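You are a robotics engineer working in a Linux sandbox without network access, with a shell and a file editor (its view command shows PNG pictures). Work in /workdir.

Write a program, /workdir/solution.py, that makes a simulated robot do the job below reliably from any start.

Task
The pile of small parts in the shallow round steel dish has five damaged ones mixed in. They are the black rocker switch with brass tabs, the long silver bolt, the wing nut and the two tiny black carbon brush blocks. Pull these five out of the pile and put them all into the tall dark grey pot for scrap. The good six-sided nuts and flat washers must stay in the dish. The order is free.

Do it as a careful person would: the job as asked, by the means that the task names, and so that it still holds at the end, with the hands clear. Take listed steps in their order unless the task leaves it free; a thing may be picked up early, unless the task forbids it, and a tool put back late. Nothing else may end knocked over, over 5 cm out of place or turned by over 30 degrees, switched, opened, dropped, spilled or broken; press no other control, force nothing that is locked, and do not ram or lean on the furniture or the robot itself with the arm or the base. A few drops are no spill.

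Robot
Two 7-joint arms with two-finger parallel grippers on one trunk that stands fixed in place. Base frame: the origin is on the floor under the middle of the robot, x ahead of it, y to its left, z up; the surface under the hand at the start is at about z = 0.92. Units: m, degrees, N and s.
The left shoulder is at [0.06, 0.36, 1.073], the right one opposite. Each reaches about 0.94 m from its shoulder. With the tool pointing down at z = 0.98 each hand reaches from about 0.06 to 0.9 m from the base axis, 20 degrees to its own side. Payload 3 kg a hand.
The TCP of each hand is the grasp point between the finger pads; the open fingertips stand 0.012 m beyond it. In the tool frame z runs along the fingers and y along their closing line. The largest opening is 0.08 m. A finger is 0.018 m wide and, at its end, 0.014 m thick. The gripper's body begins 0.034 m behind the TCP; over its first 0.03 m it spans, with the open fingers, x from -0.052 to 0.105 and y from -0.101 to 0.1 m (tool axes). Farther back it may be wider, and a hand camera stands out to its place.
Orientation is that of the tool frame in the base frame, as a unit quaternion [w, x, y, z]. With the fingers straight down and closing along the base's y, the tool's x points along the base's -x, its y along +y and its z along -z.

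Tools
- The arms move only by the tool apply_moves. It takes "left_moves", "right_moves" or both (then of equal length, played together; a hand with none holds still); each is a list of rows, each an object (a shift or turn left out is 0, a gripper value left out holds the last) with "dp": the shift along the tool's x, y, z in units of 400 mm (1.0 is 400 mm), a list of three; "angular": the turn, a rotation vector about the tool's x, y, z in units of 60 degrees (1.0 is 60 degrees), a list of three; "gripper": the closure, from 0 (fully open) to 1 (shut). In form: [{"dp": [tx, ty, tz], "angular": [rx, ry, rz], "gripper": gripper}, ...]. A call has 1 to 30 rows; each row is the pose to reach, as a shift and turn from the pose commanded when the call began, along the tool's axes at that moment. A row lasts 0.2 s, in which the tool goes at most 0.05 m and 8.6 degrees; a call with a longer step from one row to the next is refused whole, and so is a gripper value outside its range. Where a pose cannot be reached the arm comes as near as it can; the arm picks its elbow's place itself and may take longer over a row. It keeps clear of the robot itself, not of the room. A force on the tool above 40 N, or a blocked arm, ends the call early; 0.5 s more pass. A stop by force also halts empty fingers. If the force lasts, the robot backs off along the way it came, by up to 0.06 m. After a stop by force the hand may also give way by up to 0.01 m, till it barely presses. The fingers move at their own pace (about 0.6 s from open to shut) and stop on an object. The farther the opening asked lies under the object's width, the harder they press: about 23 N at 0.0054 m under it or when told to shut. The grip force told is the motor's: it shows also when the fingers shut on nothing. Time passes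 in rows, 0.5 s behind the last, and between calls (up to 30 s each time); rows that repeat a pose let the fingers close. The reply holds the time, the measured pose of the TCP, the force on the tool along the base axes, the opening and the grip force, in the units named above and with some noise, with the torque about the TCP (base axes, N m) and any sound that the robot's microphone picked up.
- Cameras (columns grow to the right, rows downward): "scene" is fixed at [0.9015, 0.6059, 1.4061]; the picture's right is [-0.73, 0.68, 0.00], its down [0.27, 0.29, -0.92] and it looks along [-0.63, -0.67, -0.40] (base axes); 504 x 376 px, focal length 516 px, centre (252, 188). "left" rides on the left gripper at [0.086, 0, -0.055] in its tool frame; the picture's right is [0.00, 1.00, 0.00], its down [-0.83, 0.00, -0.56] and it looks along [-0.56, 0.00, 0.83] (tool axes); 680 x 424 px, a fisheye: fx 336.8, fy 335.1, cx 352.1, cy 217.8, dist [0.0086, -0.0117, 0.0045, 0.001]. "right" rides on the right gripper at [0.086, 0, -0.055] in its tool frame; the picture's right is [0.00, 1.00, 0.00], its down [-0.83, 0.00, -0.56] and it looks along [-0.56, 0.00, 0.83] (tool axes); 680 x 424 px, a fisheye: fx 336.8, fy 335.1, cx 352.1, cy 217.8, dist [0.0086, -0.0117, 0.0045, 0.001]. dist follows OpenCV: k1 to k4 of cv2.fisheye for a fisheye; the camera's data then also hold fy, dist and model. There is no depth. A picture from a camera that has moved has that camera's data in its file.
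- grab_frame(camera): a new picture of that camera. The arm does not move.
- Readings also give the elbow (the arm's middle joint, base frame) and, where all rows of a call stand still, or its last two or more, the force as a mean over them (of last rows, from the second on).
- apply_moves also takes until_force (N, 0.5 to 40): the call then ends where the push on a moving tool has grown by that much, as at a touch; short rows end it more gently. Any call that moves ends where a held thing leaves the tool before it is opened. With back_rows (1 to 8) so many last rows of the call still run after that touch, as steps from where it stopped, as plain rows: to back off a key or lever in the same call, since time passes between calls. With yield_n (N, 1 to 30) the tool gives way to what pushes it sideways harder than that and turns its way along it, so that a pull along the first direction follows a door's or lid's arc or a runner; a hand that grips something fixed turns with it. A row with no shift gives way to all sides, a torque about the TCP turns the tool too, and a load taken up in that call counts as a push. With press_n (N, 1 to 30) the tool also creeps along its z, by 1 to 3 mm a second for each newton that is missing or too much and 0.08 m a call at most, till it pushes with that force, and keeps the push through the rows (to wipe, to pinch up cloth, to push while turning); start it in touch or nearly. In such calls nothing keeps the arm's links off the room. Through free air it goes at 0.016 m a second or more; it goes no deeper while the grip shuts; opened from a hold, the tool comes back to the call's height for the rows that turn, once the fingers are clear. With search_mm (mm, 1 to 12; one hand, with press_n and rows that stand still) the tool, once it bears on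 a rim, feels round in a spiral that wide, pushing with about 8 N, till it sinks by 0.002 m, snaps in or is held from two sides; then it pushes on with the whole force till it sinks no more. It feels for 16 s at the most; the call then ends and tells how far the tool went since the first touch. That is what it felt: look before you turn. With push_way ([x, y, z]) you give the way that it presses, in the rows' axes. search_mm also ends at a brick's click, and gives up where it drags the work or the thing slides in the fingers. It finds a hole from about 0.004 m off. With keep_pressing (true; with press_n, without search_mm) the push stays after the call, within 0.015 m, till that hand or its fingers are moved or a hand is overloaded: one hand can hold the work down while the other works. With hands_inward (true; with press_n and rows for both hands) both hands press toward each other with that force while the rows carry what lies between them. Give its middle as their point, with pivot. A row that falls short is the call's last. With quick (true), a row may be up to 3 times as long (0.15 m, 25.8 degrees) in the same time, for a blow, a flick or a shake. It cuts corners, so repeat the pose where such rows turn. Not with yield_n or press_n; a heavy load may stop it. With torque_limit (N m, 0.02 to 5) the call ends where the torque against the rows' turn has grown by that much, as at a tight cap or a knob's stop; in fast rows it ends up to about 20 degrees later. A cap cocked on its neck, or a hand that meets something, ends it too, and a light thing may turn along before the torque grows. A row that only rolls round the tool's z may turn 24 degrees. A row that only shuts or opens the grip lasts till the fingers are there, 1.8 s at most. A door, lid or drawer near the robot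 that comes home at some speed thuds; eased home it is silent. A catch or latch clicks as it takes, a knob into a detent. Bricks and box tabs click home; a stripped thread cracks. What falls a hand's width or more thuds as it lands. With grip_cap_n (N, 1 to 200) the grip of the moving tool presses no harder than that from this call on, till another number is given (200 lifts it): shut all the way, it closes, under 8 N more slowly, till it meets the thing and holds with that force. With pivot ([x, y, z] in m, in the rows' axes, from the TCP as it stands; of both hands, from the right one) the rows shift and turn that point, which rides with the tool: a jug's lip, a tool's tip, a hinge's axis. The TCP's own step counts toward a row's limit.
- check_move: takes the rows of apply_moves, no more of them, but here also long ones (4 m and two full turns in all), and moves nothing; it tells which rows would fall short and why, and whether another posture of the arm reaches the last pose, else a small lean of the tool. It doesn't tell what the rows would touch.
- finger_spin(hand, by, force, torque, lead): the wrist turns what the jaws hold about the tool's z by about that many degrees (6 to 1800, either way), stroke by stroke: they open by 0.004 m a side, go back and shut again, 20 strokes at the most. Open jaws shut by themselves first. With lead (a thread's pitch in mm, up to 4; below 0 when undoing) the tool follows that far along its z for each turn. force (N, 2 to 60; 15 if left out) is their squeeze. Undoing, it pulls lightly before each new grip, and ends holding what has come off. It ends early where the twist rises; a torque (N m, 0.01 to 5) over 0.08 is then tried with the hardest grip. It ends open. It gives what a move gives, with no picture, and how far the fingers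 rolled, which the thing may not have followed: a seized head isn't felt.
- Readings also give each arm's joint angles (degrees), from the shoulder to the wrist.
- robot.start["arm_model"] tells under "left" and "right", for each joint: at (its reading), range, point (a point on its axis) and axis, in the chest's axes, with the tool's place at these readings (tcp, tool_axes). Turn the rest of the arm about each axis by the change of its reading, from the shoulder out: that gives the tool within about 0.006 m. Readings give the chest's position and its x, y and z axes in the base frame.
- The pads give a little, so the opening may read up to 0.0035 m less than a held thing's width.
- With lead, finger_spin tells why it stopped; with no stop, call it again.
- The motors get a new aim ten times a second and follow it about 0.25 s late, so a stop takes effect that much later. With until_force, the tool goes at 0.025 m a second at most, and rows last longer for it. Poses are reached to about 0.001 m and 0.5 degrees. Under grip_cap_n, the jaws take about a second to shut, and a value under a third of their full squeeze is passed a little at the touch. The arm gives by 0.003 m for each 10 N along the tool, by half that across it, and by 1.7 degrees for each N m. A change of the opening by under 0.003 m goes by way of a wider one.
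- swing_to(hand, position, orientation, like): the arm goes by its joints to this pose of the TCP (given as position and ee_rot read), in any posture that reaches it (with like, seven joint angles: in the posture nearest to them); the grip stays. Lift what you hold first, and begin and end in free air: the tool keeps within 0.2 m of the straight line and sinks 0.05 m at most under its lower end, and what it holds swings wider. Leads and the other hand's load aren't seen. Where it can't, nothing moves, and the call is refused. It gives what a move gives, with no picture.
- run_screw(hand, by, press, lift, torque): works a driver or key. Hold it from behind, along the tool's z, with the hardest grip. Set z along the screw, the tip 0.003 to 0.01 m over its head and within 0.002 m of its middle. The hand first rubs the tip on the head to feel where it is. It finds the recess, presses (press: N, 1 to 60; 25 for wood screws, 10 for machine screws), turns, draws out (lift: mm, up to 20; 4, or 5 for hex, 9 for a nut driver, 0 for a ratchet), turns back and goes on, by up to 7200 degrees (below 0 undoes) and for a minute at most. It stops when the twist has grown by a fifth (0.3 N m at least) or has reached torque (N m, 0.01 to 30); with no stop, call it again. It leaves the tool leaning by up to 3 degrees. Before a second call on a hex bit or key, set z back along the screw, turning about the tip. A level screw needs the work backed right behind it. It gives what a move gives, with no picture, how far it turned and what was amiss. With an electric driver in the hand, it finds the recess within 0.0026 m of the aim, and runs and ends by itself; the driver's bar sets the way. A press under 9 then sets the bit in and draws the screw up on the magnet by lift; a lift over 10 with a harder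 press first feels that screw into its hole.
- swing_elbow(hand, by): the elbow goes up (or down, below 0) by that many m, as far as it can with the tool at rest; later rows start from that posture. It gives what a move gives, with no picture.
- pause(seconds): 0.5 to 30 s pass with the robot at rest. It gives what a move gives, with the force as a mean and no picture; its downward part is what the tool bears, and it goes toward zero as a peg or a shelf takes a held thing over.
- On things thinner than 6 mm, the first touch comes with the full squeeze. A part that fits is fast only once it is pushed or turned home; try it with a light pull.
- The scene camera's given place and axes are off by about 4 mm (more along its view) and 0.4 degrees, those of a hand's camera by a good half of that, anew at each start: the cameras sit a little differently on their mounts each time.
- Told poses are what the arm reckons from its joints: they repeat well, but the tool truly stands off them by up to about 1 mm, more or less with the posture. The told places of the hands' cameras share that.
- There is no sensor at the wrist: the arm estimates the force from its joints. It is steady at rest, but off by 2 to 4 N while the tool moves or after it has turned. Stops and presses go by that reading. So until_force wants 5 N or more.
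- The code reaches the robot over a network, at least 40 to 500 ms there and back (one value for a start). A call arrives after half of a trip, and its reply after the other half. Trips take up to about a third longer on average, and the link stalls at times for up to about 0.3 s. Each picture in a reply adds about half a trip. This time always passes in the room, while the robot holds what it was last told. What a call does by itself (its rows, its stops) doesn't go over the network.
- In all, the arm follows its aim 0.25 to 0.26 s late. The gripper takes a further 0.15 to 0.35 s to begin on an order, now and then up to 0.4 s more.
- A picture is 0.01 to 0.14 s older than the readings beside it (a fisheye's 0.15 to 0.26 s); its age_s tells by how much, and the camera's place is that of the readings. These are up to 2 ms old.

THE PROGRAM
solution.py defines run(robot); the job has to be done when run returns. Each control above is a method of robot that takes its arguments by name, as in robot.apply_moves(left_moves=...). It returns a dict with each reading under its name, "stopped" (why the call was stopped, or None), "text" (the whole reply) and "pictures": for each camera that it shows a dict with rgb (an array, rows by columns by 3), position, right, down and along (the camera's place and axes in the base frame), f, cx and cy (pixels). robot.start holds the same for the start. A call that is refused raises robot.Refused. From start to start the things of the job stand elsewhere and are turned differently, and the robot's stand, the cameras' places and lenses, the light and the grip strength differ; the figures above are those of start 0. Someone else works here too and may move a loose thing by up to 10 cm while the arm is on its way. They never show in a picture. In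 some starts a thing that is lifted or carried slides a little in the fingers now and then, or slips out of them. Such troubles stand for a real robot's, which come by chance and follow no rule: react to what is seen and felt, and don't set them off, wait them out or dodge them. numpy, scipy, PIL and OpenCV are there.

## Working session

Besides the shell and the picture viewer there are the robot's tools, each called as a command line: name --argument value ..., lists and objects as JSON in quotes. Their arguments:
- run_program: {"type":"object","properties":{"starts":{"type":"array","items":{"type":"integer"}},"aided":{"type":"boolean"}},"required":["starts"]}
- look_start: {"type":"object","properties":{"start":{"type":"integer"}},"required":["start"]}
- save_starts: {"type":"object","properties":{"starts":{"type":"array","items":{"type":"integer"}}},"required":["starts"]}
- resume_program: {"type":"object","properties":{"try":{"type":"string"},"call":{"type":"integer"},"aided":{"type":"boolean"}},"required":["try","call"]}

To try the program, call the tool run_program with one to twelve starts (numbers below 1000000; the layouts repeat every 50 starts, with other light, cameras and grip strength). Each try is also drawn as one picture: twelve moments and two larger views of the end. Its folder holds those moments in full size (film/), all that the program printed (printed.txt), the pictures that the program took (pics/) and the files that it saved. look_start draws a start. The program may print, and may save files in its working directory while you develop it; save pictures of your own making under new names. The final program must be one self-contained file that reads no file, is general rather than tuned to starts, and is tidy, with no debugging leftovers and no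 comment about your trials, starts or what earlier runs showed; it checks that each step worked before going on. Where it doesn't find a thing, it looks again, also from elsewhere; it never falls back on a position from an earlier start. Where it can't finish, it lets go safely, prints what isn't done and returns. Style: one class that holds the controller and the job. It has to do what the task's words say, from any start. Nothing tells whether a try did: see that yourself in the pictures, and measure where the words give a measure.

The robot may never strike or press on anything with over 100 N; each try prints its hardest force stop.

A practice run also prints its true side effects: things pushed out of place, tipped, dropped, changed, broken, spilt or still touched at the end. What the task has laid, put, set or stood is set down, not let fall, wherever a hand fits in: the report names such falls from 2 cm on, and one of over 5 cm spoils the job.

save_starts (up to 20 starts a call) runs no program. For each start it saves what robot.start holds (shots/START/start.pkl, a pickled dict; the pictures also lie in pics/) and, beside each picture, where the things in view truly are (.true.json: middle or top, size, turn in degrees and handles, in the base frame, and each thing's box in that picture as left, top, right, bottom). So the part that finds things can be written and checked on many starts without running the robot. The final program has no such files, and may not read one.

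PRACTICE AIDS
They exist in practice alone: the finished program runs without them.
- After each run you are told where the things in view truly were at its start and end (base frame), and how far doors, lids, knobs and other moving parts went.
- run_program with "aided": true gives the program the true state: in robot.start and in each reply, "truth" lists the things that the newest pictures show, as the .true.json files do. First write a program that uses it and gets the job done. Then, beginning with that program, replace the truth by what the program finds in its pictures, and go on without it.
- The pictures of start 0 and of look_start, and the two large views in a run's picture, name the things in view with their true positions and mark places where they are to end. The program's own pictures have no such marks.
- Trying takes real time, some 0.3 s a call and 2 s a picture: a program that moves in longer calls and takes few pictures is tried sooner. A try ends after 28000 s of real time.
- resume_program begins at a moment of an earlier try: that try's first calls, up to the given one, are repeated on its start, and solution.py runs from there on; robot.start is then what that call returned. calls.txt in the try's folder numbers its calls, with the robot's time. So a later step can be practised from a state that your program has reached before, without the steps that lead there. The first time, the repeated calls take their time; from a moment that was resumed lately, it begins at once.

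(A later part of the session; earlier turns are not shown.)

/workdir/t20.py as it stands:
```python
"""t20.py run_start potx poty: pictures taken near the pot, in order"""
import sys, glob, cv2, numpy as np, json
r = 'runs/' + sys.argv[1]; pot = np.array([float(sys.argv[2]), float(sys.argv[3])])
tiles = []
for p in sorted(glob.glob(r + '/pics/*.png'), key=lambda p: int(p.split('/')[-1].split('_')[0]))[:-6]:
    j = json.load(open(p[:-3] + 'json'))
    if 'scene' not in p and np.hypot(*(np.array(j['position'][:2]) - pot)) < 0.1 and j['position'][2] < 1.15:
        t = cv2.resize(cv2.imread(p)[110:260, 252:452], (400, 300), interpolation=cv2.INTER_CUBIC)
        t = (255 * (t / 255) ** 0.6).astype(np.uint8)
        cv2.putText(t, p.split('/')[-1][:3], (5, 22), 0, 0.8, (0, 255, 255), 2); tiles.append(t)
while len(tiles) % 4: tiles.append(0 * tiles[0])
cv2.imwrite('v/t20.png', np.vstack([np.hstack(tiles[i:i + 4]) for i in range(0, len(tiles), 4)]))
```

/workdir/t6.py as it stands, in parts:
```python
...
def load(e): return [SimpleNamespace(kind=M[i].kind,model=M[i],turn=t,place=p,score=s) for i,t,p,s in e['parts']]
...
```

View /workdir/v/t19.png

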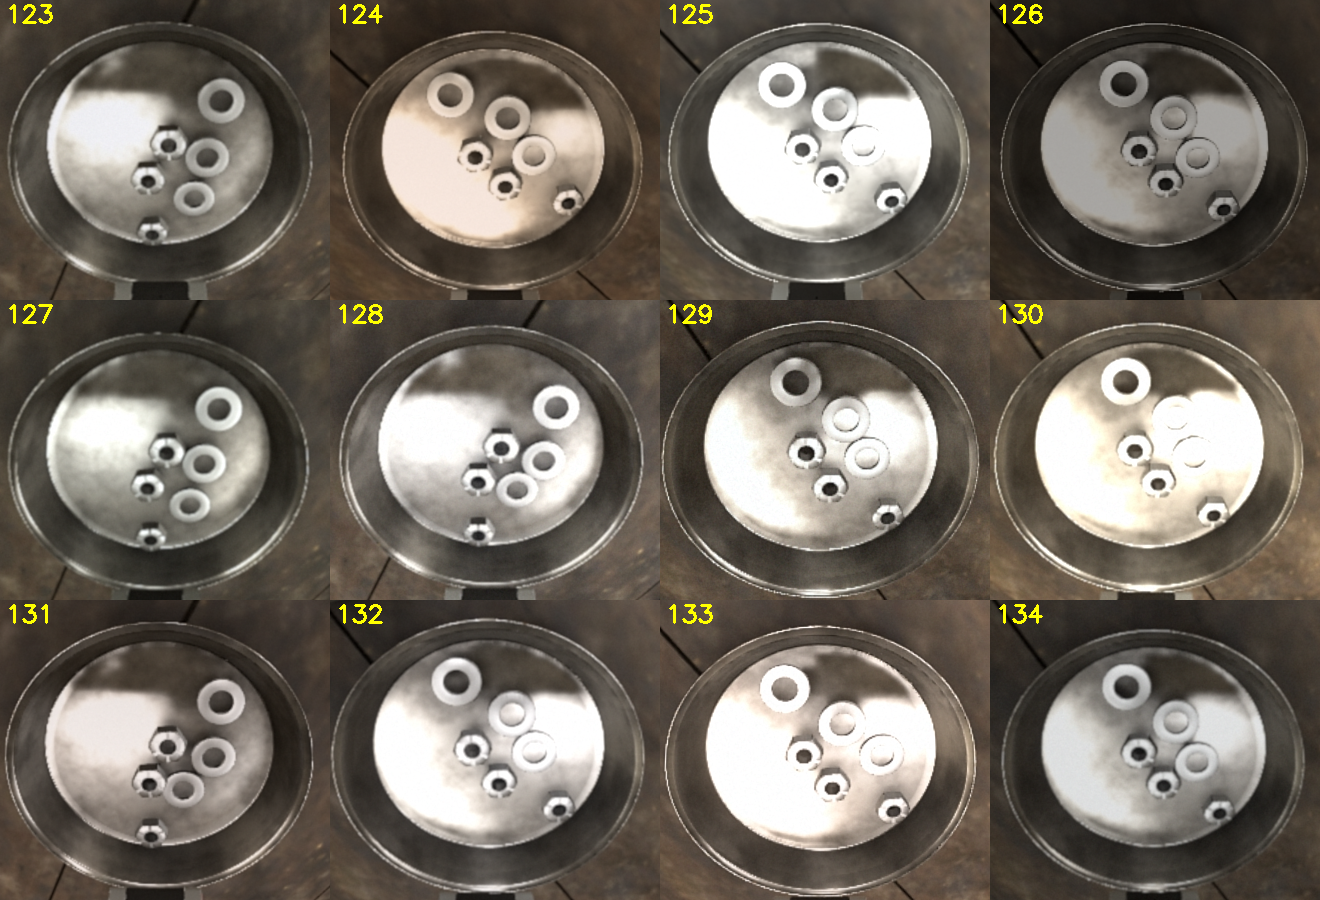

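View /workdir/v/t19b.png

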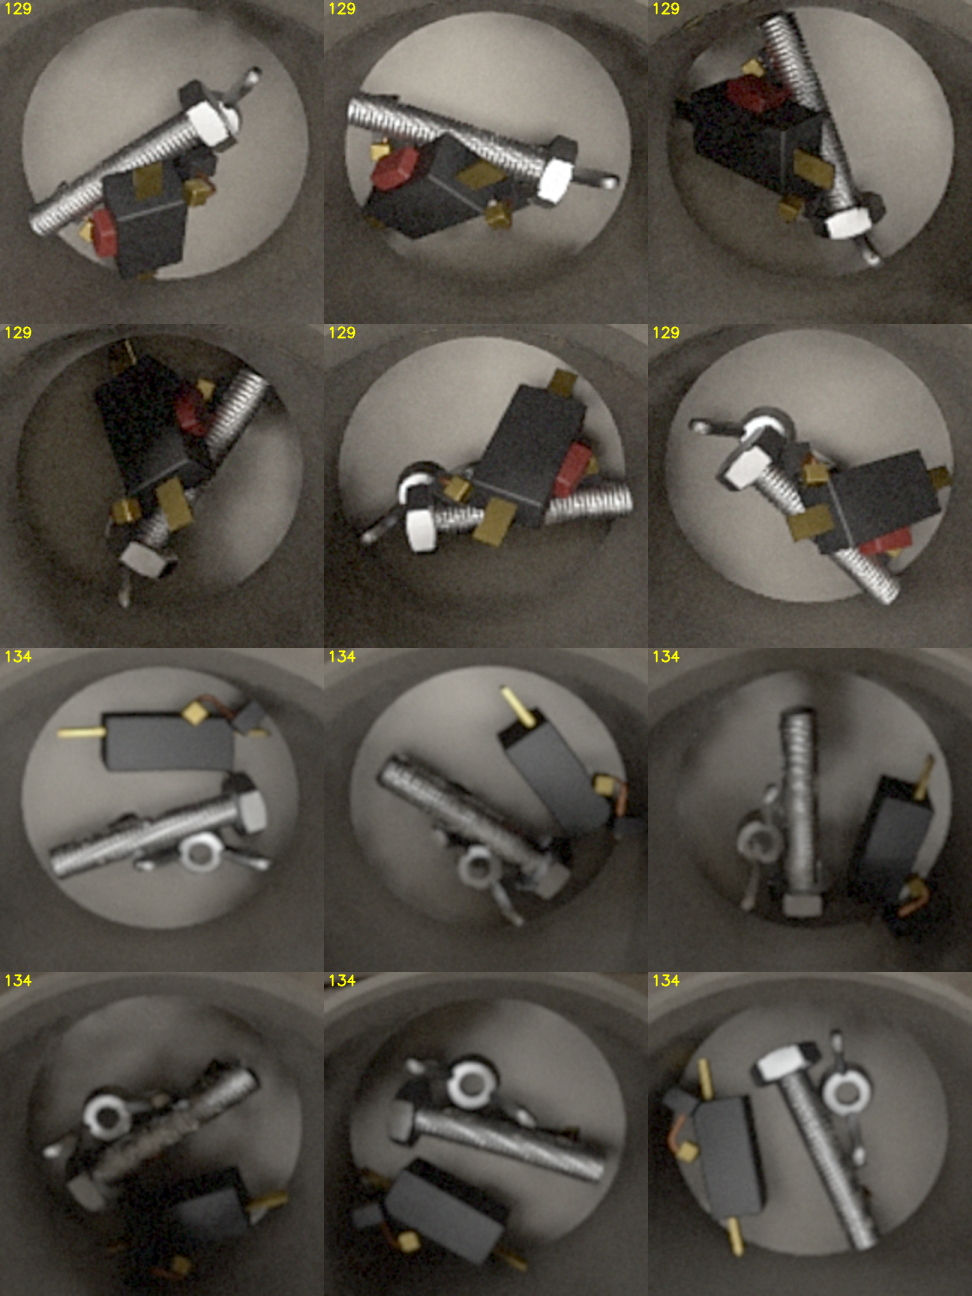

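```bash
cd /workdir; python3 t20.py 025_start134 0.496 0.171; python3 - <<'EOF'
import cv2, glob, json, numpy as np
a=cv2.imread('/workdir/v/t20.png'); cv2.imwrite('/workdir/v/t20.png', cv2.resize(a,None,fx=.7,fy=.7,interpolation=cv2.INTER_AREA))
r='/workdir/runs/025_start130'
pics=sorted(glob.glob(r+'/pics/*.png'), key=lambda p:int(p.split('/')[-1].split('_')[0]))
calls=[l.split() for l in open(r+'/calls.txt')]
grabs=[c for c in calls if c[3]=='grab_frame']
print(len(pics),len(grabs))
pics=pics[-len(grabs):]
last=None; out=[]
for c,p in zip(grabs,pics):
    j=json.load(open(p[:-3]+'json'))
    pos=np.array(j['position'])*1000; ax=np.array([j['right'],j['down'],j['along']])
    tcp=pos+ 86*(0.83*ax[1]+0.56*ax[2])+55*(-0.56*ax[1]+0.83*ax[2])
    if last is None or np.linalg.norm(tcp-last)>12: out.append('%s:(%d,%d,%d)'%(c[0],*tcp))
    last=tcp
print(' '.join(out))
EOF
```

```text
231 228
3:(330,80,1268) 5:(330,160,1268) 7:(529,215,1117) 9:(528,295,1119) 11:(330,80,1266) 13:(330,159,1268) 15:(467,-92,1119) 17:(466,-11,1118) 19:(470,-51,1118) 21:(468,-50,1038) 36:(429,-44,1010) 46:(471,-49,1038) 61:(439,-11,1006) 68:(528,254,1044) 76:(469,-48,1037) 90:(512,-41,1011) 98:(469,-49,1038) 112:(512,-51,1003) 120:(529,256,1061) 128:(470,-49,1037) 144:(447,-107,1007) 153:(488,255,1149) 155:(569,256,1148) 157:(490,255,1118) 159:(569,257,1118) 161:(471,-49,1038) 176:(437,-58,1010) 184:(527,265,1069) 192:(470,-48,1039) 206:(436,-79,1002) 214:(528,257,1051) 222:(471,-49,1037) 234:(450,-87,1038) 246:(506,212,1038) 258:(508,12,1039) 270:(392,13,1038) 282:(470,-49,1038) 294:(565,-86,1037) 306:(336,-87,1038) 318:(507,-187,1038) 330:(393,-186,1038) 342:(564,278,1147) 344:(495,236,1148) 346:(562,279,1118) 348:(494,237,1118) 350:(484,264,1038) 352:(495,227,1038) 354:(532,211,1038) 356:(566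,232,1038) 358:(571,271,1038) 360:(545,301,1038) 362:(470,-49,1038) 374:(564,310,1038) 386:(623,211,1038) 398:(449,311,1038) 410:(509,-54,1040) 422:(470,-49,1038) 434:(565,112,1038) 446:(391,211,1038) 458:(451,112,1039) 482:(502,228,1148) 484:(556,286,1148) 486:(502,228,1118) 488:(556,286,1118) 490:(470,-48,1037) 502:(460,121,1038) 524:(529,256,1052) 532:(469,-49,1039) 544:(555,287,1149) 546:(500,228,1149) 548:(555,286,1118) 550:(500,228,1118) 552:(484,265,1038) 554:(495,227,1038) 556:(531,212,1038) 558:(566,231,1038) 560:(572,270,1038) 562:(545,299,1038)
```

View /workdir/v/t20.png

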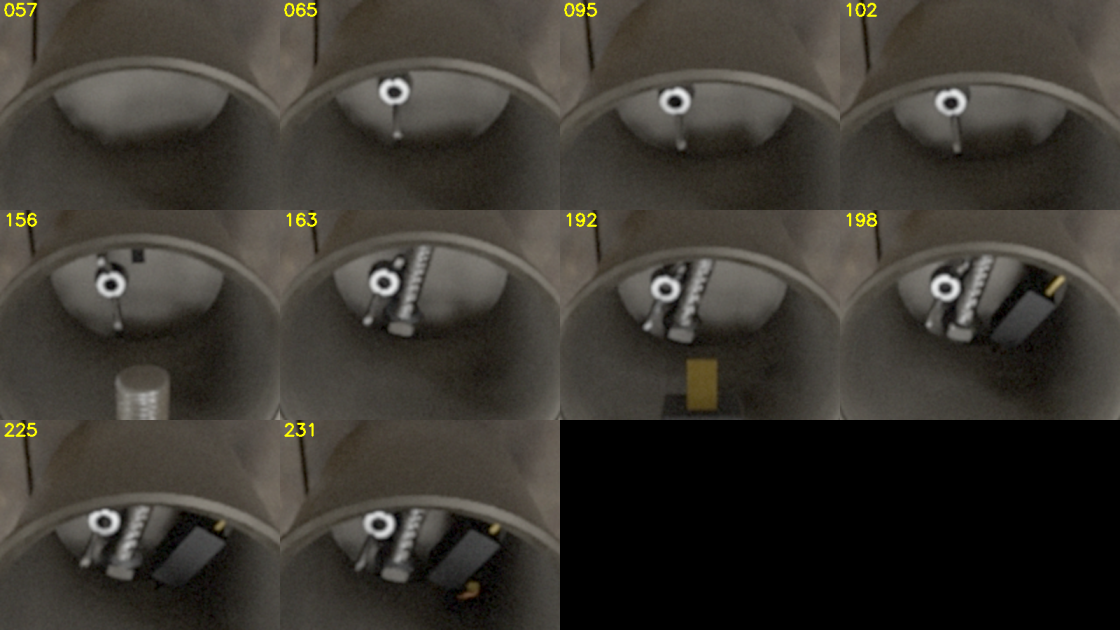

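run_program --starts '[135,136,137,138,139,140,141,142,143,144,145,146]' --aided false

```text
start 135: the program ran to its end; ended at 465 s after 230 calls; force stops 0; side effects: none; picture: runs/026_start135/film.png
truly, at the start (base frame, m): spare switch middle [0.452, -0.08, 0.941], turned 90.0 degrees; steel quench pot middle [0.298, 0.292, 0.968], turned -93.0 degrees; bolt middle [0.519, -0.048, 0.943], turned 88.0 degrees; worn carbon brush middle [0.436, -0.076, 0.941], turned 91.0 degrees; used carbon brush middle [0.442, -0.017, 0.942], turned 90.0 degrees; wing nut middle [0.422, -0.05, 0.944], turned 90.0 degrees; nut middle [0.488, -0.095, 0.938], turned 90.0 degrees; spare switch rocker middle [0.463, -0.08, 0.941], turned to -10.0 degrees (shut -10.0, open 10.0); washer middle [0.5, -0.064, 0.935], turned 90.0 degrees; nut middle [0.469, -0.062, 0.938], turned 90.0 degrees; steel parts dish middle [0.47, -0.05, 0.941], turned 90.0 degrees; washer middle [0.5, -0.036, 0.935], turned 90.0 degrees; nut middle [0.469, -0.038, 0.938], turned 90.0 degrees; flat screwdriver middle [0.709, -0.183, 0.93], turned -70.0 degrees; dusting brush middle [0.61, -0.41, 0.928], turned 98.0 degrees; washer middle [0.482, -0.006, 0.935], turned 90.0 degrees
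truly, at the end (base frame, m): spare switch middle [0.291, 0.276, 0.936], turned 127.0 degrees; steel quench pot middle [0.298, 0.292, 0.968], turned -93.0 degrees; bolt middle [0.308, 0.289, 0.93], turned 126.0 degrees; worn carbon brush middle [0.32, 0.309, 0.927], turned 173.0 degrees; used carbon brush middle [0.283, 0.319, 0.932], turned 1.0 degrees; wing nut middle [0.275, 0.287, 0.934], turned 60.0 degrees; spare switch rocker middle [0.283, 0.269, 0.936], turned to -9.9 degrees (shut -10.0, open 10.0); steel flat bar middle [0.54, -0.51, 0.924], turned 90.0 degrees
truly, parts that move: spare switch rocker turns from -10 (shut) to 10 (open) degrees: -10 at the start, -10 to -9.9 on the way, -9.9 at the end; top right small parts cabinet drawer slides from 0 (shut) to 125 (open) mm: 0 at the start, 0 to 0 on the way, 0 at the end; middle right small parts cabinet drawer slides from 0 (shut) to 125 (open) mm: 0 at the start, 0 to 0 on the way, 0 at the end; bottom right small parts cabinet drawer slides from 0 (shut) to 125 (open) mm: 0 at the start, 0 to 0 on the way, 0 at the end; middle middle small parts cabinet drawer slides from 0 (shut) to 125 (open) mm: 0 at the start, 0 to 0 on the way, 0 at the end; brush box flap turns from 0 (shut) to 130 (open) degrees: -0 at the start, -0 to -0 on the way, -0 at the end
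Done: the five damaged parts are in the pot, the nuts and washers in the dish.

start 136: the program ran to its end; ended at 436 s after 225 calls; force stops 0; side effects: none; picture: runs/026_start136/film.png
truly, at the start (base frame, m): spare switch middle [0.452, -0.13, 0.941], turned 90.0 degrees; steel quench pot middle [0.319, 0.073, 0.968], turned 88.0 degrees; bolt middle [0.519, -0.098, 0.943], turned 88.0 degrees; worn carbon brush middle [0.436, -0.126, 0.941], turned 91.0 degrees; used carbon brush middle [0.442, -0.067, 0.942], turned 90.0 degrees; wing nut middle [0.422, -0.1, 0.944], turned 90.0 degrees; dusting brush middle [0.61, -0.46, 0.928], turned 98.0 degrees; washer middle [0.482, -0.056, 0.935], turned 90.0 degrees; steel flat bar middle [0.54, -0.56, 0.924], turned 90.0 degrees; nut middle [0.469, -0.088, 0.938], turned 90.0 degrees; washer middle [0.5, -0.086, 0.935], turned 90.0 degrees; top right small parts cabinet drawer middle [0.35, -0.694, 1.089], slid to 0.0 (shut 0.0, open 0.125); steel parts dish middle [0.47, -0.1, 0.941], turned 90.0 degrees; nut middle [0.469, -0.112, 0.938], turned 90.0 degrees; washer middle [0.5, -0.114, 0.935], turned 90.0 degrees; spare switch rocker middle [0.463, -0.13, 0.941], turned to -10.0 degrees (shut -10.0, open 10.0)
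truly, at the end (base frame, m): spare switch middle [0.32, 0.059, 0.933], turned 137.0 degrees; steel quench pot middle [0.319, 0.073, 0.968], turned 88.0 degrees; bolt middle [0.299, 0.079, 0.932], turned 77.0 degrees; worn carbon brush middle [0.319, 0.068, 0.948], turned 92.0 degrees; used carbon brush middle [0.312, 0.085, 0.927], turned -170.0 degrees; wing nut middle [0.342, 0.073, 0.933], turned 136.0 degrees; spare switch rocker middle [0.328, 0.067, 0.933], turned to -10.0 degrees (shut -10.0, open 10.0); washer middle [0.482, -0.056, 0.935], turned 90.0 degrees; nut middle [0.469, -0.088, 0.938], turned 90.0 degrees; washer middle [0.494, -0.088, 0.935], turned 89.0 degrees; steel parts dish middle [0.47, -0.1, 0.941], turned 90.0 degrees; nut middle [0.469, -0.112, 0.938], turned 90.0 degrees; washer middle [0.498, -0.114, 0.935], turned 90.0 degrees; nut middle [0.488, -0.145, 0.938], turned 90.0 degrees
truly, parts that move: top right small parts cabinet drawer slides from 0 (shut) to 125 (open) mm: 0 at the start, 0 to 0 on the way, 0 at the end; spare switch rocker turns from -10 (shut) to 10 (open) degrees: -10 at the start, -10 to -10 on the way, -10 at the end; middle right small parts cabinet drawer slides from 0 (shut) to 125 (open) mm: 0 at the start, 0 to 0 on the way, 0 at the end; bottom right small parts cabinet drawer slides from 0 (shut) to 125 (open) mm: 0 at the start, 0 to 0 on the way, 0 at the end; brush box flap turns from 0 (shut) to 130 (open) degrees: -0 at the start, -0 to -0 on the way, -0 at the end
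Done: the five damaged parts are in the pot, the nuts and washers in the dish.

start 137: the program ran to its end; ended at 489 s after 257 calls; force stops 0; side effects: none; picture: runs/026_start137/film.png
truly, at the start (base frame, m): spare switch middle [0.452, -0.03, 0.941], turned 90.0 degrees; steel quench pot middle [0.446, 0.345, 0.968], turned -55.0 degrees; bolt middle [0.519, 0.002, 0.943], turned 88.0 degrees; worn carbon brush middle [0.436, -0.026, 0.941], turned 91.0 degrees; used carbon brush middle [0.442, 0.033, 0.942], turned 90.0 degrees; wing nut middle [0.422, 0.0, 0.944], turned 90.0 degrees; nut middle [0.488, -0.045, 0.938], turned 90.0 degrees; pin spanner middle [0.681, 0.143, 0.924], turned 96.0 degrees; spare switch rocker middle [0.462, -0.03, 0.941], turned to -10.0 degrees (shut -10.0, open 10.0); washer middle [0.5, -0.014, 0.935], turned 90.0 degrees; nut middle [0.469, -0.012, 0.938], turned 90.0 degrees; washer middle [0.5, 0.014, 0.935], turned 90.0 degrees; washer middle [0.482, 0.044, 0.935], turned 90.0 degrees; nut middle [0.469, 0.012, 0.938], turned 90.0 degrees; steel parts dish middle [0.47, 0.0, 0.941], turned 90.0 degrees; grinder plug middle [0.76, 0.309, 0.933], turned 110.0 degrees
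truly, at the end (base frame, m): spare switch middle [0.449, 0.343, 0.938], turned 90.0 degrees; steel quench pot middle [0.446, 0.345, 0.968], turned -55.0 degrees; bolt middle [0.438, 0.341, 0.933], turned 109.0 degrees; worn carbon brush middle [0.472, 0.331, 0.927], turned 171.0 degrees; used carbon brush middle [0.446, 0.374, 0.932], turned 70.0 degrees; wing nut middle [0.464, 0.365, 0.929], turned 137.0 degrees; spare switch rocker middle [0.459, 0.342, 0.933], turned to -10.0 degrees (shut -10.0, open 10.0); steel flat bar middle [0.54, -0.46, 0.924], turned 90.0 degrees
truly, parts that move: spare switch rocker turns from -10 (shut) to 10 (open) degrees: -10 at the start, -10 to -10 on the way, -10 at the end; middle right small parts cabinet drawer slides from 0 (shut) to 125 (open) mm: 0 at the start, 0 to 0 on the way, 0 at the end; bottom right small parts cabinet drawer slides from 0 (shut) to 125 (open) mm: 0 at the start, 0 to 0 on the way, 0 at the end; combination pliers handle turns from 0 (shut) to 32 (open) degrees: 0 at the start, 0 to 0 on the way, 0 at the end; brush box flap turns from 0 (shut) to 130 (open) degrees: -0 at the start, -0 to -0 on the way, -0 at the end; bottom middle small parts cabinet drawer slides from 0 (shut) to 125 (open) mm: 0 at the start, 0 to 0 on the way, 0 at the end
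A part has slipped from the fingers.
The bolt did not get to the pot; looking again.
Done: the five damaged parts are in the pot, the nuts and washers in the dish.

start 138: the program ran to its end; ended at 529 s after 229 calls; force stops 0; side effects: none; picture: runs/026_start138/film.png
truly, at the start (base frame, m): spare switch middle [0.452, -0.03, 0.941], turned 90.0 degrees; steel quench pot middle [0.41, 0.382, 0.968], turned 121.0 degrees; bolt middle [0.519, 0.002, 0.943], turned 88.0 degrees; worn carbon brush middle [0.436, -0.027, 0.941], turned 91.0 degrees; used carbon brush middle [0.442, 0.033, 0.942], turned 90.0 degrees; wing nut middle [0.422, 0.0, 0.944], turned 90.0 degrees; spare switch rocker middle [0.462, -0.031, 0.941], turned to -10.0 degrees (shut -10.0, open 10.0); nut middle [0.488, -0.045, 0.938], turned 90.0 degrees; nut middle [0.469, -0.012, 0.938], turned 90.0 degrees; washer middle [0.5, -0.014, 0.935], turned 90.0 degrees; nut middle [0.469, 0.012, 0.938], turned 90.0 degrees; steel parts dish middle [0.47, 0.0, 0.941], turned 90.0 degrees; washer middle [0.5, 0.014, 0.935], turned 90.0 degrees; washer middle [0.482, 0.044, 0.935], turned 90.0 degrees; pin spanner middle [0.681, 0.143, 0.924], turned 96.0 degrees; grinder plug middle [0.76, 0.309, 0.933], turned 110.0 degrees
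truly, at the end (base frame, m): spare switch middle [0.401, 0.403, 0.939], turned 10.0 degrees; steel quench pot middle [0.41, 0.382, 0.968], turned 121.0 degrees; bolt middle [0.402, 0.385, 0.931], turned 139.0 degrees; worn carbon brush middle [0.381, 0.369, 0.927], turned 178.0 degrees; used carbon brush middle [0.427, 0.413, 0.931], turned 149.0 degrees; wing nut middle [0.434, 0.393, 0.929], turned 140.0 degrees; spare switch rocker middle [0.405, 0.404, 0.949], turned to -10.0 degrees (shut -10.0, open 10.0); steel flat bar middle [0.54, -0.46, 0.924], turned 90.0 degrees
truly, parts that move: spare switch rocker turns from -10 (shut) to 10 (open) degrees: -10 at the start, -10 to -10 on the way, -10 at the end; top right small parts cabinet drawer slides from 0 (shut) to 125 (open) mm: 0 at the start, 0 to 0 on the way, 0 at the end; middle right small parts cabinet drawer slides from 0 (shut) to 125 (open) mm: 0 at the start, 0 to 0 on the way, 0 at the end; bottom right small parts cabinet drawer slides from 0 (shut) to 125 (open) mm: 0 at the start, 0 to 0 on the way, 0 at the end; middle middle small parts cabinet drawer slides from 0 (shut) to 125 (open) mm: 0 at the start, 0 to 0 on the way, 0 at the end; combination pliers handle turns from 0 (shut) to 32 (open) degrees: 0 at the start, 0 to 0 on the way, 0 at the end; brush box flap turns from 0 (shut) to 130 (open) degrees: -0 at the start, -0 to -0 on the way, -0 at the end
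Done: the five damaged parts are in the pot, the nuts and washers in the dish.

start 139: the program ran to its end; ended at 442 s after 228 calls; force stops 0; side effects: none; picture: runs/026_start139/film.png
truly, at the start (base frame, m): spare switch middle [0.502, -0.08, 0.941], turned 90.0 degrees; steel quench pot middle [0.346, 0.3, 0.968], turned 74.0 degrees; bolt middle [0.569, -0.048, 0.943], turned 88.0 degrees; worn carbon brush middle [0.486, -0.076, 0.941], turned 91.0 degrees; used carbon brush middle [0.492, -0.017, 0.942], turned 90.0 degrees; wing nut middle [0.472, -0.05, 0.944], turned 90.0 degrees; nut middle [0.538, -0.095, 0.938], turned 90.0 degrees; spare switch rocker middle [0.513, -0.08, 0.941], turned to -10.0 degrees (shut -10.0, open 10.0); washer middle [0.55, -0.064, 0.935], turned 90.0 degrees; flat screwdriver middle [0.759, -0.183, 0.93], turned -70.0 degrees; nut middle [0.519, -0.062, 0.938], turned 90.0 degrees; washer middle [0.55, -0.036, 0.935], turned 90.0 degrees; steel parts dish middle [0.52, -0.05, 0.941], turned 90.0 degrees; nut middle [0.519, -0.038, 0.938], turned 90.0 degrees; dusting brush middle [0.66, -0.41, 0.928], turned 98.0 degrees; washer middle [0.532, -0.006, 0.935], turned 90.0 degrees
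truly, at the end (base frame, m): spare switch middle [0.346, 0.313, 0.942], turned 107.0 degrees; steel quench pot middle [0.346, 0.3, 0.968], turned 74.0 degrees; bolt middle [0.338, 0.31, 0.93], turned 78.0 degrees; worn carbon brush middle [0.342, 0.287, 0.94], turned 103.0 degrees; used carbon brush middle [0.316, 0.308, 0.927], turned 142.0 degrees; wing nut middle [0.353, 0.297, 0.935], turned 117.0 degrees; spare switch rocker middle [0.356, 0.316, 0.941], turned to -10.0 degrees (shut -10.0, open 10.0)
truly, parts that move: spare switch rocker turns from -10 (shut) to 10 (open) degrees: -10 at the start, -10 to -10 on the way, -10 at the end; middle right small parts cabinet drawer slides from 0 (shut) to 125 (open) mm: 0 at the start, 0 to 0 on the way, 0 at the end; bottom right small parts cabinet drawer slides from 0 (shut) to 125 (open) mm: 0 at the start, 0 to 0 on the way, 0 at the end; combination pliers handle turns from 0 (shut) to 32 (open) degrees: 0 at the start, 0 to 0 on the way, 0 at the end; brush box flap turns from 0 (shut) to 130 (open) degrees: -0 at the start, -0 to -0 on the way, -0 at the end
Done: the five damaged parts are in the pot, the nuts and washers in the dish.

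start 140: the program ran to its end; ended at 434 s after 227 calls; force stops 0; side effects: none; picture: runs/026_start140/film.png
truly, at the start (base frame, m): spare switch middle [0.452, -0.08, 0.941], turned 90.0 degrees; steel quench pot middle [0.347, 0.355, 0.968], turned 144.0 degrees; bolt middle [0.519, -0.048, 0.943], turned 88.0 degrees; worn carbon brush middle [0.436, -0.077, 0.941], turned 91.0 degrees; used carbon brush middle [0.442, -0.017, 0.942], turned 90.0 degrees; wing nut middle [0.422, -0.05, 0.944], turned 90.0 degrees; grinder plug middle [0.76, 0.259, 0.933], turned 110.0 degrees; combination pliers handle middle [0.747, 0.366, 0.929], turned to 0.0 degrees (shut 0.0, open 32.0); combination pliers middle [0.732, 0.393, 0.929], turned -2.0 degrees; pin spanner middle [0.681, 0.093, 0.924], turned 96.0 degrees; insulating tape middle [0.75, 0.47, 0.929], turned 90.0 degrees; spare switch rocker middle [0.462, -0.081, 0.941], turned to -10.0 degrees (shut -10.0, open 10.0); diagonal pliers middle [0.876, 0.254, 0.929], turned 81.0 degrees; nut middle [0.488, -0.095, 0.938], turned 90.0 degrees; nut middle [0.469, -0.062, 0.938], turned 90.0 degrees; washer middle [0.5, -0.064, 0.935], turned 90.0 degrees
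truly, at the end (base frame, m): spare switch middle [0.336, 0.371, 0.94], turned 168.0 degrees; steel quench pot middle [0.347, 0.356, 0.968], turned 144.0 degrees; bolt middle [0.341, 0.361, 0.932], turned 86.0 degrees; worn carbon brush middle [0.377, 0.35, 0.929], turned 50.0 degrees; used carbon brush middle [0.367, 0.363, 0.927], turned -114.0 degrees; wing nut middle [0.356, 0.345, 0.934], turned 95.0 degrees; spare switch rocker middle [0.338, 0.381, 0.94], turned to -10.0 degrees (shut -10.0, open 10.0); steel flat bar middle [0.54, -0.51, 0.924], turned 90.0 degrees
truly, parts that move: combination pliers handle turns from 0 (shut) to 32 (open) degrees: 0 at the start, 0 to 0 on the way, 0 at the end; spare switch rocker turns from -10 (shut) to 10 (open) degrees: -10 at the start, -10 to -10 on the way, -10 at the end; top right small parts cabinet drawer slides from 0 (shut) to 125 (open) mm: 0 at the start, 0 to 0 on the way, 0 at the end; middle right small parts cabinet drawer slides from 0 (shut) to 125 (open) mm: 0 at the start, 0 to 0 on the way, 0 at the end; top middle small parts cabinet drawer slides from 0 (shut) to 125 (open) mm: 0 at the start, 0 to 0 on the way, 0 at the end; bottom right small parts cabinet drawer slides from 0 (shut) to 125 (open) mm: 0 at the start, 0 to 0 on the way, 0 at the end; brush box flap turns from 0 (shut) to 130 (open) degrees: -0 at the start, -0 to -0 on the way, -0 at the end
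Done: the five damaged parts are in the pot, the nuts and washers in the dish.

start 141: the program ran to its end; ended at 481 s after 226 calls; force stops 0; side effects: none; picture: runs/026_start141/film.png
truly, at the start (base frame, m): spare switch middle [0.452, -0.08, 0.941], turned 90.0 degrees; steel quench pot middle [0.302, 0.137, 0.968], turned 30.0 degrees; bolt middle [0.519, -0.048, 0.943], turned 88.0 degrees; worn carbon brush middle [0.436, -0.077, 0.941], turned 91.0 degrees; used carbon brush middle [0.442, -0.017, 0.942], turned 90.0 degrees; wing nut middle [0.422, -0.05, 0.944], turned 90.0 degrees; dusting brush middle [0.61, -0.41, 0.928], turned 98.0 degrees; flat screwdriver middle [0.708, -0.183, 0.93], turned -70.0 degrees; steel flat bar middle [0.54, -0.51, 0.924], turned 90.0 degrees; nut middle [0.488, -0.095, 0.938], turned 90.0 degrees; spare switch rocker middle [0.462, -0.081, 0.941], turned to -10.0 degrees (shut -10.0, open 10.0); washer middle [0.5, -0.064, 0.935], turned 90.0 degrees; top right small parts cabinet drawer middle [0.35, -0.644, 1.089], slid to 0.0 (shut 0.0, open 0.125); nut middle [0.469, -0.062, 0.938], turned 90.0 degrees; pin spanner middle [0.681, 0.093, 0.924], turned 96.0 degrees; grinder plug middle [0.76, 0.259, 0.933], turned 110.0 degrees
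truly, at the end (base frame, m): spare switch middle [0.296, 0.127, 0.935], turned 83.0 degrees; steel quench pot middle [0.302, 0.137, 0.968], turned 30.0 degrees; bolt middle [0.287, 0.149, 0.929], turned 55.0 degrees; worn carbon brush middle [0.319, 0.126, 0.933], turned 145.0 degrees; used carbon brush middle [0.313, 0.154, 0.929], turned 25.0 degrees; wing nut middle [0.312, 0.128, 0.934], turned 92.0 degrees; spare switch rocker middle [0.287, 0.128, 0.929], turned to -10.0 degrees (shut -10.0, open 10.0); washer middle [0.482, -0.006, 0.935], turned 90.0 degrees; nut middle [0.469, -0.038, 0.938], turned 90.0 degrees; washer middle [0.493, -0.038, 0.935], turned 88.0 degrees; steel parts dish middle [0.47, -0.05, 0.941], turned 90.0 degrees; nut middle [0.469, -0.062, 0.938], turned 90.0 degrees; steel flat bar middle [0.54, -0.51, 0.924], turned 90.0 degrees; washer middle [0.5, -0.064, 0.935], turned 90.0 degrees
truly, parts that move: spare switch rocker turns from -10 (shut) to 10 (open) degrees: -10 at the start, -10 to -10 on the way, -10 at the end; top right small parts cabinet drawer slides from 0 (shut) to 125 (open) mm: 0 at the start, 0 to 0 on the way, 0 at the end; middle right small parts cabinet drawer slides from 0 (shut) to 125 (open) mm: 0 at the start, 0 to 0 on the way, 0 at the end; top middle small parts cabinet drawer slides from 0 (shut) to 125 (open) mm: 0 at the start, 0 to 0 on the way, 0 at the end; bottom right small parts cabinet drawer slides from 0 (shut) to 125 (open) mm: 0 at the start, 0 to 0 on the way, 0 at the end; middle middle small parts cabinet drawer slides from 0 (shut) to 125 (open) mm: 0 at the start, 0 to 0 on the way, 0 at the end; brush box flap turns from 0 (shut) to 130 (open) degrees: -0 at the start, -0 to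 -0 on the way, -0 at the end
Done: the five damaged parts are in the pot, the nuts and washers in the dish.

start 142: the program ran to its end; ended at 512 s after 225 calls; force stops 0; side effects: none; picture: runs/026_start142/film.png
truly, at the start (base frame, m): spare switch middle [0.452, -0.03, 0.941], turned 90.0 degrees; steel quench pot middle [0.418, 0.277, 0.968], turned 71.0 degrees; bolt middle [0.519, 0.002, 0.943], turned 88.0 degrees; worn carbon brush middle [0.436, -0.027, 0.941], turned 91.0 degrees; used carbon brush middle [0.442, 0.033, 0.942], turned 90.0 degrees; wing nut middle [0.422, 0.0, 0.944], turned 90.0 degrees; dusting brush middle [0.61, -0.36, 0.928], turned 98.0 degrees; flat screwdriver middle [0.708, -0.133, 0.93], turned -70.0 degrees; nut middle [0.488, -0.045, 0.938], turned 90.0 degrees; spare switch rocker middle [0.462, -0.031, 0.941], turned to -10.0 degrees (shut -10.0, open 10.0); washer middle [0.5, -0.014, 0.935], turned 90.0 degrees; steel flat bar middle [0.54, -0.46, 0.924], turned 90.0 degrees; nut middle [0.469, -0.012, 0.938], turned 90.0 degrees; washer middle [0.5, 0.014, 0.935], turned 90.0 degrees; steel parts dish middle [0.47, 0.0, 0.941], turned 90.0 degrees; nut middle [0.469, 0.012, 0.938], turned 90.0 degrees
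truly, at the end (base frame, m): spare switch middle [0.417, 0.268, 0.95], turned 90.0 degrees; steel quench pot middle [0.418, 0.277, 0.968], turned 71.0 degrees; bolt middle [0.404, 0.273, 0.933], turned 99.0 degrees; worn carbon brush middle [0.419, 0.272, 0.964], turned 90.0 degrees; used carbon brush middle [0.421, 0.31, 0.927], turned 56.0 degrees; spare switch rocker middle [0.428, 0.267, 0.95], turned to -10.0 degrees (shut -10.0, open 10.0); steel flat bar middle [0.54, -0.46, 0.924], turned 90.0 degrees; washer middle [0.482, 0.044, 0.935], turned 90.0 degrees
truly, parts that move: spare switch rocker turns from -10 (shut) to 10 (open) degrees: -10 at the start, -10 to -10 on the way, -10 at the end; top right small parts cabinet drawer slides from 0 (shut) to 125 (open) mm: 0 at the start, 0 to 0 on the way, 0 at the end; middle right small parts cabinet drawer slides from 0 (shut) to 125 (open) mm: 0 at the start, 0 to 0 on the way, 0 at the end; bottom right small parts cabinet drawer slides from 0 (shut) to 125 (open) mm: 0 at the start, 0 to 0 on the way, 0 at the end; middle middle small parts cabinet drawer slides from 0 (shut) to 125 (open) mm: 0 at the start, 0 to 0 on the way, 0 at the end; bottom middle small parts cabinet drawer slides from 0 (shut) to 125 (open) mm: 0 at the start, 0 to 0 on the way, 0 at the end; brush box flap turns from 0 (shut) to 130 (open) degrees: -0 at the start, -0 to -0 on the way, -0 at the end; combination pliers handle turns from 0 (shut) to 32 (open) degrees: 0 at the start, 0 to 0 on the way, 0 at the end
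Done: the five damaged parts are in the pot, the nuts and washers in the dish.

start 143: the program ran to its end; ended at 454 s after 227 calls; force stops 0; side effects: none; picture: runs/026_start143/film.png
truly, at the start (base frame, m): spare switch middle [0.452, -0.08, 0.941], turned 90.0 degrees; steel quench pot middle [0.341, 0.239, 0.968], turned 16.0 degrees; bolt middle [0.519, -0.048, 0.943], turned 88.0 degrees; worn carbon brush middle [0.436, -0.076, 0.941], turned 91.0 degrees; used carbon brush middle [0.442, -0.017, 0.942], turned 90.0 degrees; wing nut middle [0.422, -0.05, 0.944], turned 90.0 degrees; dusting brush middle [0.61, -0.41, 0.928], turned 98.0 degrees; flat screwdriver middle [0.709, -0.183, 0.93], turned -70.0 degrees; washer middle [0.482, -0.006, 0.935], turned 90.0 degrees; nut middle [0.469, -0.038, 0.938], turned 90.0 degrees; washer middle [0.5, -0.036, 0.935], turned 90.0 degrees; steel flat bar middle [0.54, -0.51, 0.924], turned 90.0 degrees; steel parts dish middle [0.47, -0.05, 0.941], turned 90.0 degrees; nut middle [0.469, -0.062, 0.938], turned 90.0 degrees; washer middle [0.5, -0.064, 0.935], turned 90.0 degrees; spare switch rocker middle [0.463, -0.08, 0.941], turned to -10.0 degrees (shut -10.0, open 10.0)
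truly, at the end (base frame, m): spare switch middle [0.327, 0.229, 0.938], turned 96.0 degrees; steel quench pot middle [0.341, 0.239, 0.968], turned 16.0 degrees; bolt middle [0.347, 0.25, 0.94], turned 108.0 degrees; worn carbon brush middle [0.341, 0.234, 0.931], turned 90.0 degrees; used carbon brush middle [0.341, 0.258, 0.929], turned 99.0 degrees; wing nut middle [0.327, 0.212, 0.934], turned 162.0 degrees; spare switch rocker middle [0.327, 0.233, 0.948], turned to -10.0 degrees (shut -10.0, open 10.0); steel flat bar middle [0.54, -0.51, 0.924], turned 90.0 degrees
truly, parts that move: spare switch rocker turns from -10 (shut) to 10 (open) degrees: -10 at the start, -10 to -10 on the way, -10 at the end; top right small parts cabinet drawer slides from 0 (shut) to 125 (open) mm: 0 at the start, 0 to 0 on the way, 0 at the end; middle right small parts cabinet drawer slides from 0 (shut) to 125 (open) mm: 0 at the start, 0 to 0 on the way, 0 at the end; top middle small parts cabinet drawer slides from 0 (shut) to 125 (open) mm: 0 at the start, 0 to 0 on the way, 0 at the end; bottom right small parts cabinet drawer slides from 0 (shut) to 125 (open) mm: 0 at the start, 0 to 0 on the way, 0 at the end; middle middle small parts cabinet drawer slides from 0 (shut) to 125 (open) mm: 0 at the start, 0 to 0 on the way, 0 at the end; brush box flap turns from 0 (shut) to 130 (open) degrees: -0 at the start, -0 to -0 on the way, -0 at the end
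Done: the five damaged parts are in the pot, the nuts and washers in the dish.

start 144: the program ran to its end; ended at 467 s after 227 calls; force stops 0; side effects: none; picture: runs/026_start144/film.png
truly, at the start (base frame, m): spare switch middle [0.502, -0.08, 0.941], turned 90.0 degrees; steel quench pot middle [0.568, 0.16, 0.968], turned 106.0 degrees; bolt middle [0.569, -0.048, 0.943], turned 88.0 degrees; worn carbon brush middle [0.486, -0.076, 0.941], turned 91.0 degrees; used carbon brush middle [0.492, -0.017, 0.942], turned 90.0 degrees; wing nut middle [0.472, -0.05, 0.944], turned 90.0 degrees; dusting brush middle [0.66, -0.41, 0.928], turned 98.0 degrees; flat screwdriver middle [0.759, -0.183, 0.93], turned -70.0 degrees; washer middle [0.532, -0.006, 0.935], turned 90.0 degrees; nut middle [0.538, -0.095, 0.938], turned 90.0 degrees; steel flat bar middle [0.59, -0.51, 0.924], turned 90.0 degrees; spare switch rocker middle [0.513, -0.08, 0.941], turned to -10.0 degrees (shut -10.0, open 10.0); nut middle [0.519, -0.038, 0.938], turned 90.0 degrees; washer middle [0.55, -0.036, 0.935], turned 90.0 degrees; washer middle [0.55, -0.064, 0.935], turned 90.0 degrees; nut middle [0.519, -0.062, 0.938], turned 90.0 degrees
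truly, at the end (base frame, m): spare switch middle [0.543, 0.161, 0.936], turned 89.0 degrees; steel quench pot middle [0.567, 0.16, 0.968], turned 105.0 degrees; bolt middle [0.554, 0.162, 0.929], turned 97.0 degrees; worn carbon brush middle [0.568, 0.155, 0.94], turned 89.0 degrees; used carbon brush middle [0.572, 0.181, 0.929], turned 116.0 degrees; wing nut middle [0.571, 0.151, 0.934], turned 97.0 degrees; spare switch rocker middle [0.548, 0.16, 0.945], turned to -10.0 degrees (shut -10.0, open 10.0); pin spanner middle [0.731, 0.093, 0.924], turned 96.0 degrees; washer middle [0.532, -0.006, 0.935], turned 90.0 degrees; grinder plug middle [0.81, 0.259, 0.933], turned 110.0 degrees; washer middle [0.543, -0.038, 0.935], turned 87.0 degrees; nut middle [0.519, -0.038, 0.938], turned 90.0 degrees; steel parts dish middle [0.52, -0.05, 0.941], turned 90.0 degrees; nut middle [0.522, -0.062, 0.938], turned 93.0 degrees; washer middle [0.549, -0.064, 0.935], turned 90.0 degrees; combination pliers handle middle [0.797, 0.366, 0.929], turned to 0.0 degrees (shut 0.0, open 32.0)
truly, parts that move: spare switch rocker turns from -10 (shut) to 10 (open) degrees: -10 at the start, -10 to -10 on the way, -10 at the end; top right small parts cabinet drawer slides from 0 (shut) to 125 (open) mm: 0 at the start, 0 to 0 on the way, 0 at the end; middle right small parts cabinet drawer slides from 0 (shut) to 125 (open) mm: 0 at the start, 0 to 0 on the way, 0 at the end; bottom right small parts cabinet drawer slides from 0 (shut) to 125 (open) mm: 0 at the start, 0 to 0 on the way, 0 at the end; middle middle small parts cabinet drawer slides from 0 (shut) to 125 (open) mm: 0 at the start, 0 to 0 on the way, 0 at the end; brush box flap turns from 0 (shut) to 130 (open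) degrees: -0 at the start, -0 to -0 on the way, -0 at the end; combination pliers handle turns from 0 (shut) to 32 (open) degrees: 0 at the start, 0 to 0 on the way, 0 at the end
Done: the five damaged parts are in the pot, the nuts and washers in the dish.

start 145: the program ran to its end; ended at 509 s after 227 calls; force stops 0; side effects: none; picture: runs/026_start145/film.png
truly, at the start (base frame, m): spare switch middle [0.502, -0.13, 0.941], turned 90.0 degrees; steel quench pot middle [0.538, 0.112, 0.968], turned 71.0 degrees; bolt middle [0.569, -0.098, 0.943], turned 88.0 degrees; worn carbon brush middle [0.486, -0.127, 0.941], turned 91.0 degrees; used carbon brush middle [0.492, -0.067, 0.942], turned 90.0 degrees; wing nut middle [0.472, -0.1, 0.944], turned 90.0 degrees; nut middle [0.538, -0.145, 0.938], turned 90.0 degrees; spare switch rocker middle [0.512, -0.131, 0.941], turned to -10.0 degrees (shut -10.0, open 10.0); washer middle [0.532, -0.056, 0.935], turned 90.0 degrees; nut middle [0.519, -0.112, 0.938], turned 90.0 degrees; washer middle [0.55, -0.114, 0.935], turned 90.0 degrees; nut middle [0.519, -0.088, 0.938], turned 90.0 degrees; steel parts dish middle [0.52, -0.1, 0.941], turned 90.0 degrees; washer middle [0.55, -0.086, 0.935], turned 90.0 degrees; dusting brush middle [0.66, -0.46, 0.928], turned 98.0 degrees; flat screwdriver middle [0.758, -0.233, 0.93], turned -70.0 degrees
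truly, at the end (base frame, m): spare switch middle [0.518, 0.107, 0.933], turned 92.0 degrees; steel quench pot middle [0.538, 0.112, 0.968], turned 71.0 degrees; bolt middle [0.532, 0.11, 0.93], turned 89.0 degrees; worn carbon brush middle [0.57, 0.107, 0.927], turned 105.0 degrees; used carbon brush middle [0.511, 0.135, 0.93], turned 46.0 degrees; wing nut middle [0.548, 0.097, 0.934], turned 89.0 degrees; spare switch rocker middle [0.518, 0.107, 0.944], turned to -10.0 degrees (shut -10.0, open 10.0); washer middle [0.532, -0.056, 0.935], turned 90.0 degrees; pin spanner middle [0.731, 0.043, 0.924], turned 96.0 degrees; nut middle [0.519, -0.088, 0.938], turned 90.0 degrees; washer middle [0.543, -0.088, 0.935], turned 87.0 degrees; steel parts dish middle [0.52, -0.1, 0.941], turned 90.0 degrees; grinder plug middle [0.81, 0.209, 0.933], turned 110.0 degrees; nut middle [0.523, -0.112, 0.938], turned 95.0 degrees; washer middle [0.547, -0.115, 0.935], turned 92.0 degrees
truly, parts that move: spare switch rocker turns from -10 (shut) to 10 (open) degrees: -10 at the start, -10 to -10 on the way, -10 at the end; top right small parts cabinet drawer slides from 0 (shut) to 125 (open) mm: 0 at the start, 0 to 0 on the way, 0 at the end; middle right small parts cabinet drawer slides from 0 (shut) to 125 (open) mm: 0 at the start, 0 to 0 on the way, 0 at the end; bottom right small parts cabinet drawer slides from 0 (shut) to 125 (open) mm: 0 at the start, 0 to 0 on the way, 0 at the end; brush box flap turns from 0 (shut) to 130 (open) degrees: -0 at the start, -0 to -0 on the way, -0 at the end; combination pliers handle turns from 0 (shut) to 32 (open) degrees: 0 at the start, 0 to 0 on the way, 0 at the end
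Done: the five damaged parts are in the pot, the nuts and washers in the dish.

start 146: the program ran to its end; ended at 488 s after 226 calls; force stops 0; side effects: none; picture: runs/026_start146/film.png
truly, at the start (base frame, m): spare switch middle [0.452, -0.08, 0.941], turned 90.0 degrees; steel quench pot middle [0.341, 0.307, 0.968], turned -155.0 degrees; bolt middle [0.519, -0.048, 0.943], turned 88.0 degrees; worn carbon brush middle [0.436, -0.076, 0.941], turned 91.0 degrees; used carbon brush middle [0.442, -0.017, 0.942], turned 90.0 degrees; wing nut middle [0.422, -0.05, 0.944], turned 90.0 degrees; nut middle [0.488, -0.095, 0.938], turned 90.0 degrees; spare switch rocker middle [0.463, -0.08, 0.941], turned to -10.0 degrees (shut -10.0, open 10.0); nut middle [0.469, -0.062, 0.938], turned 90.0 degrees; washer middle [0.5, -0.064, 0.935], turned 90.0 degrees; nut middle [0.469, -0.038, 0.938], turned 90.0 degrees; steel parts dish middle [0.47, -0.05, 0.941], turned 90.0 degrees; washer middle [0.5, -0.036, 0.935], turned 90.0 degrees; washer middle [0.482, -0.006, 0.935], turned 90.0 degrees; flat screwdriver middle [0.709, -0.183, 0.93], turned -70.0 degrees; grinder plug middle [0.76, 0.259, 0.933], turned 110.0 degrees
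truly, at the end (base frame, m): spare switch middle [0.358, 0.32, 0.931], turned 136.0 degrees; steel quench pot middle [0.341, 0.307, 0.968], turned -154.0 degrees; bolt middle [0.323, 0.314, 0.929], turned 76.0 degrees; worn carbon brush middle [0.366, 0.293, 0.931], turned 0.0 degrees; used carbon brush middle [0.348, 0.298, 0.927], turned -172.0 degrees; wing nut middle [0.332, 0.289, 0.93], turned 61.0 degrees; spare switch rocker middle [0.366, 0.328, 0.931], turned to -10.0 degrees (shut -10.0, open 10.0); steel flat bar middle [0.54, -0.51, 0.924], turned 90.0 degrees
truly, parts that move: spare switch rocker turns from -10 (shut) to 10 (open) degrees: -10 at the start, -10 to -10 on the way, -10 at the end; middle right small parts cabinet drawer slides from 0 (shut) to 125 (open) mm: 0 at the start, 0 to 0 on the way, 0 at the end; bottom right small parts cabinet drawer slides from 0 (shut) to 125 (open) mm: 0 at the start, 0 to 0 on the way, 0 at the end; middle middle small parts cabinet drawer slides from 0 (shut) to 125 (open) mm: 0 at the start, 0 to 0 on the way, 0 at the end; combination pliers handle turns from 0 (shut) to 32 (open) degrees: 0 at the start, 0 to 0 on the way, 0 at the end; brush box flap turns from 0 (shut) to 130 (open) degrees: -0 at the start, -0 to -0 on the way, -0 at the end
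Done: the five damaged parts are in the pot, the nuts and washers in the dish.
```

```bash
cd /workdir; md5sum solution.py runs/024_start112/solution.py runs/025_start130/solution.py runs/026_start146/solution.py; python3 t19.py 026; python3 t20.py 026_start142 0.418 0.277; python3 - <<'EOF'
import cv2
a=cv2.imread('/workdir/v/t20.png'); cv2.imwrite('/workdir/v/t20.png', cv2.resize(a,None,fx=.7,fy=.7,interpolation=cv2.INTER_AREA))
EOF
grep -c slipped runs/02[456]_*/printed.txt | grep -v ':0'; echo; grep -c 'did not get' runs/02[456]_*/printed.txt | grep -v ':0'; echo; cat runs/02[456]_*/printed.txt | sort | uniq -c; grep -nE 'open\(|pickle|truth|import ' solution.py; awk 'length>120' solution.py | wc -l
```

```text
742d624c6c4f8cf1bc970e0ec03de69b  solution.py
742d624c6c4f8cf1bc970e0ec03de69b  runs/024_start112/solution.py
742d624c6c4f8cf1bc970e0ec03de69b  runs/025_start130/solution.py
742d624c6c4f8cf1bc970e0ec03de69b  runs/026_start146/solution.py
runs/024_start114/printed.txt:1
runs/024_start118/printed.txt:1
runs/025_start126/printed.txt:2
runs/025_start130/printed.txt:3
runs/025_start133/printed.txt:1
runs/026_start137/printed.txt:1

runs/024_start112/printed.txt:1
runs/024_start114/printed.txt:1
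runs/024_start118/printed.txt:1
runs/025_start126/printed.txt:2
runs/025_start130/printed.txt:3
runs/025_start133/printed.txt:1
runs/026_start137/printed.txt:1

      9 A part has slipped from the fingers.
     36 Done: the five damaged parts are in the pot, the nuts and washers in the dish.
      3 The bolt did not get to the pot; looking again.
      4 The switch did not get to the pot; looking again.
      3 The wing nut did not get to the pot; looking again.
8:import itertools
9:from collections import Counter
10:from types import SimpleNamespace
12:import cv2
13:import numpy as np
14:from scipy.optimize import least_squares
15:from scipy.spatial import ConvexHull
16:from scipy.spatial.transform import Rotation
0
```

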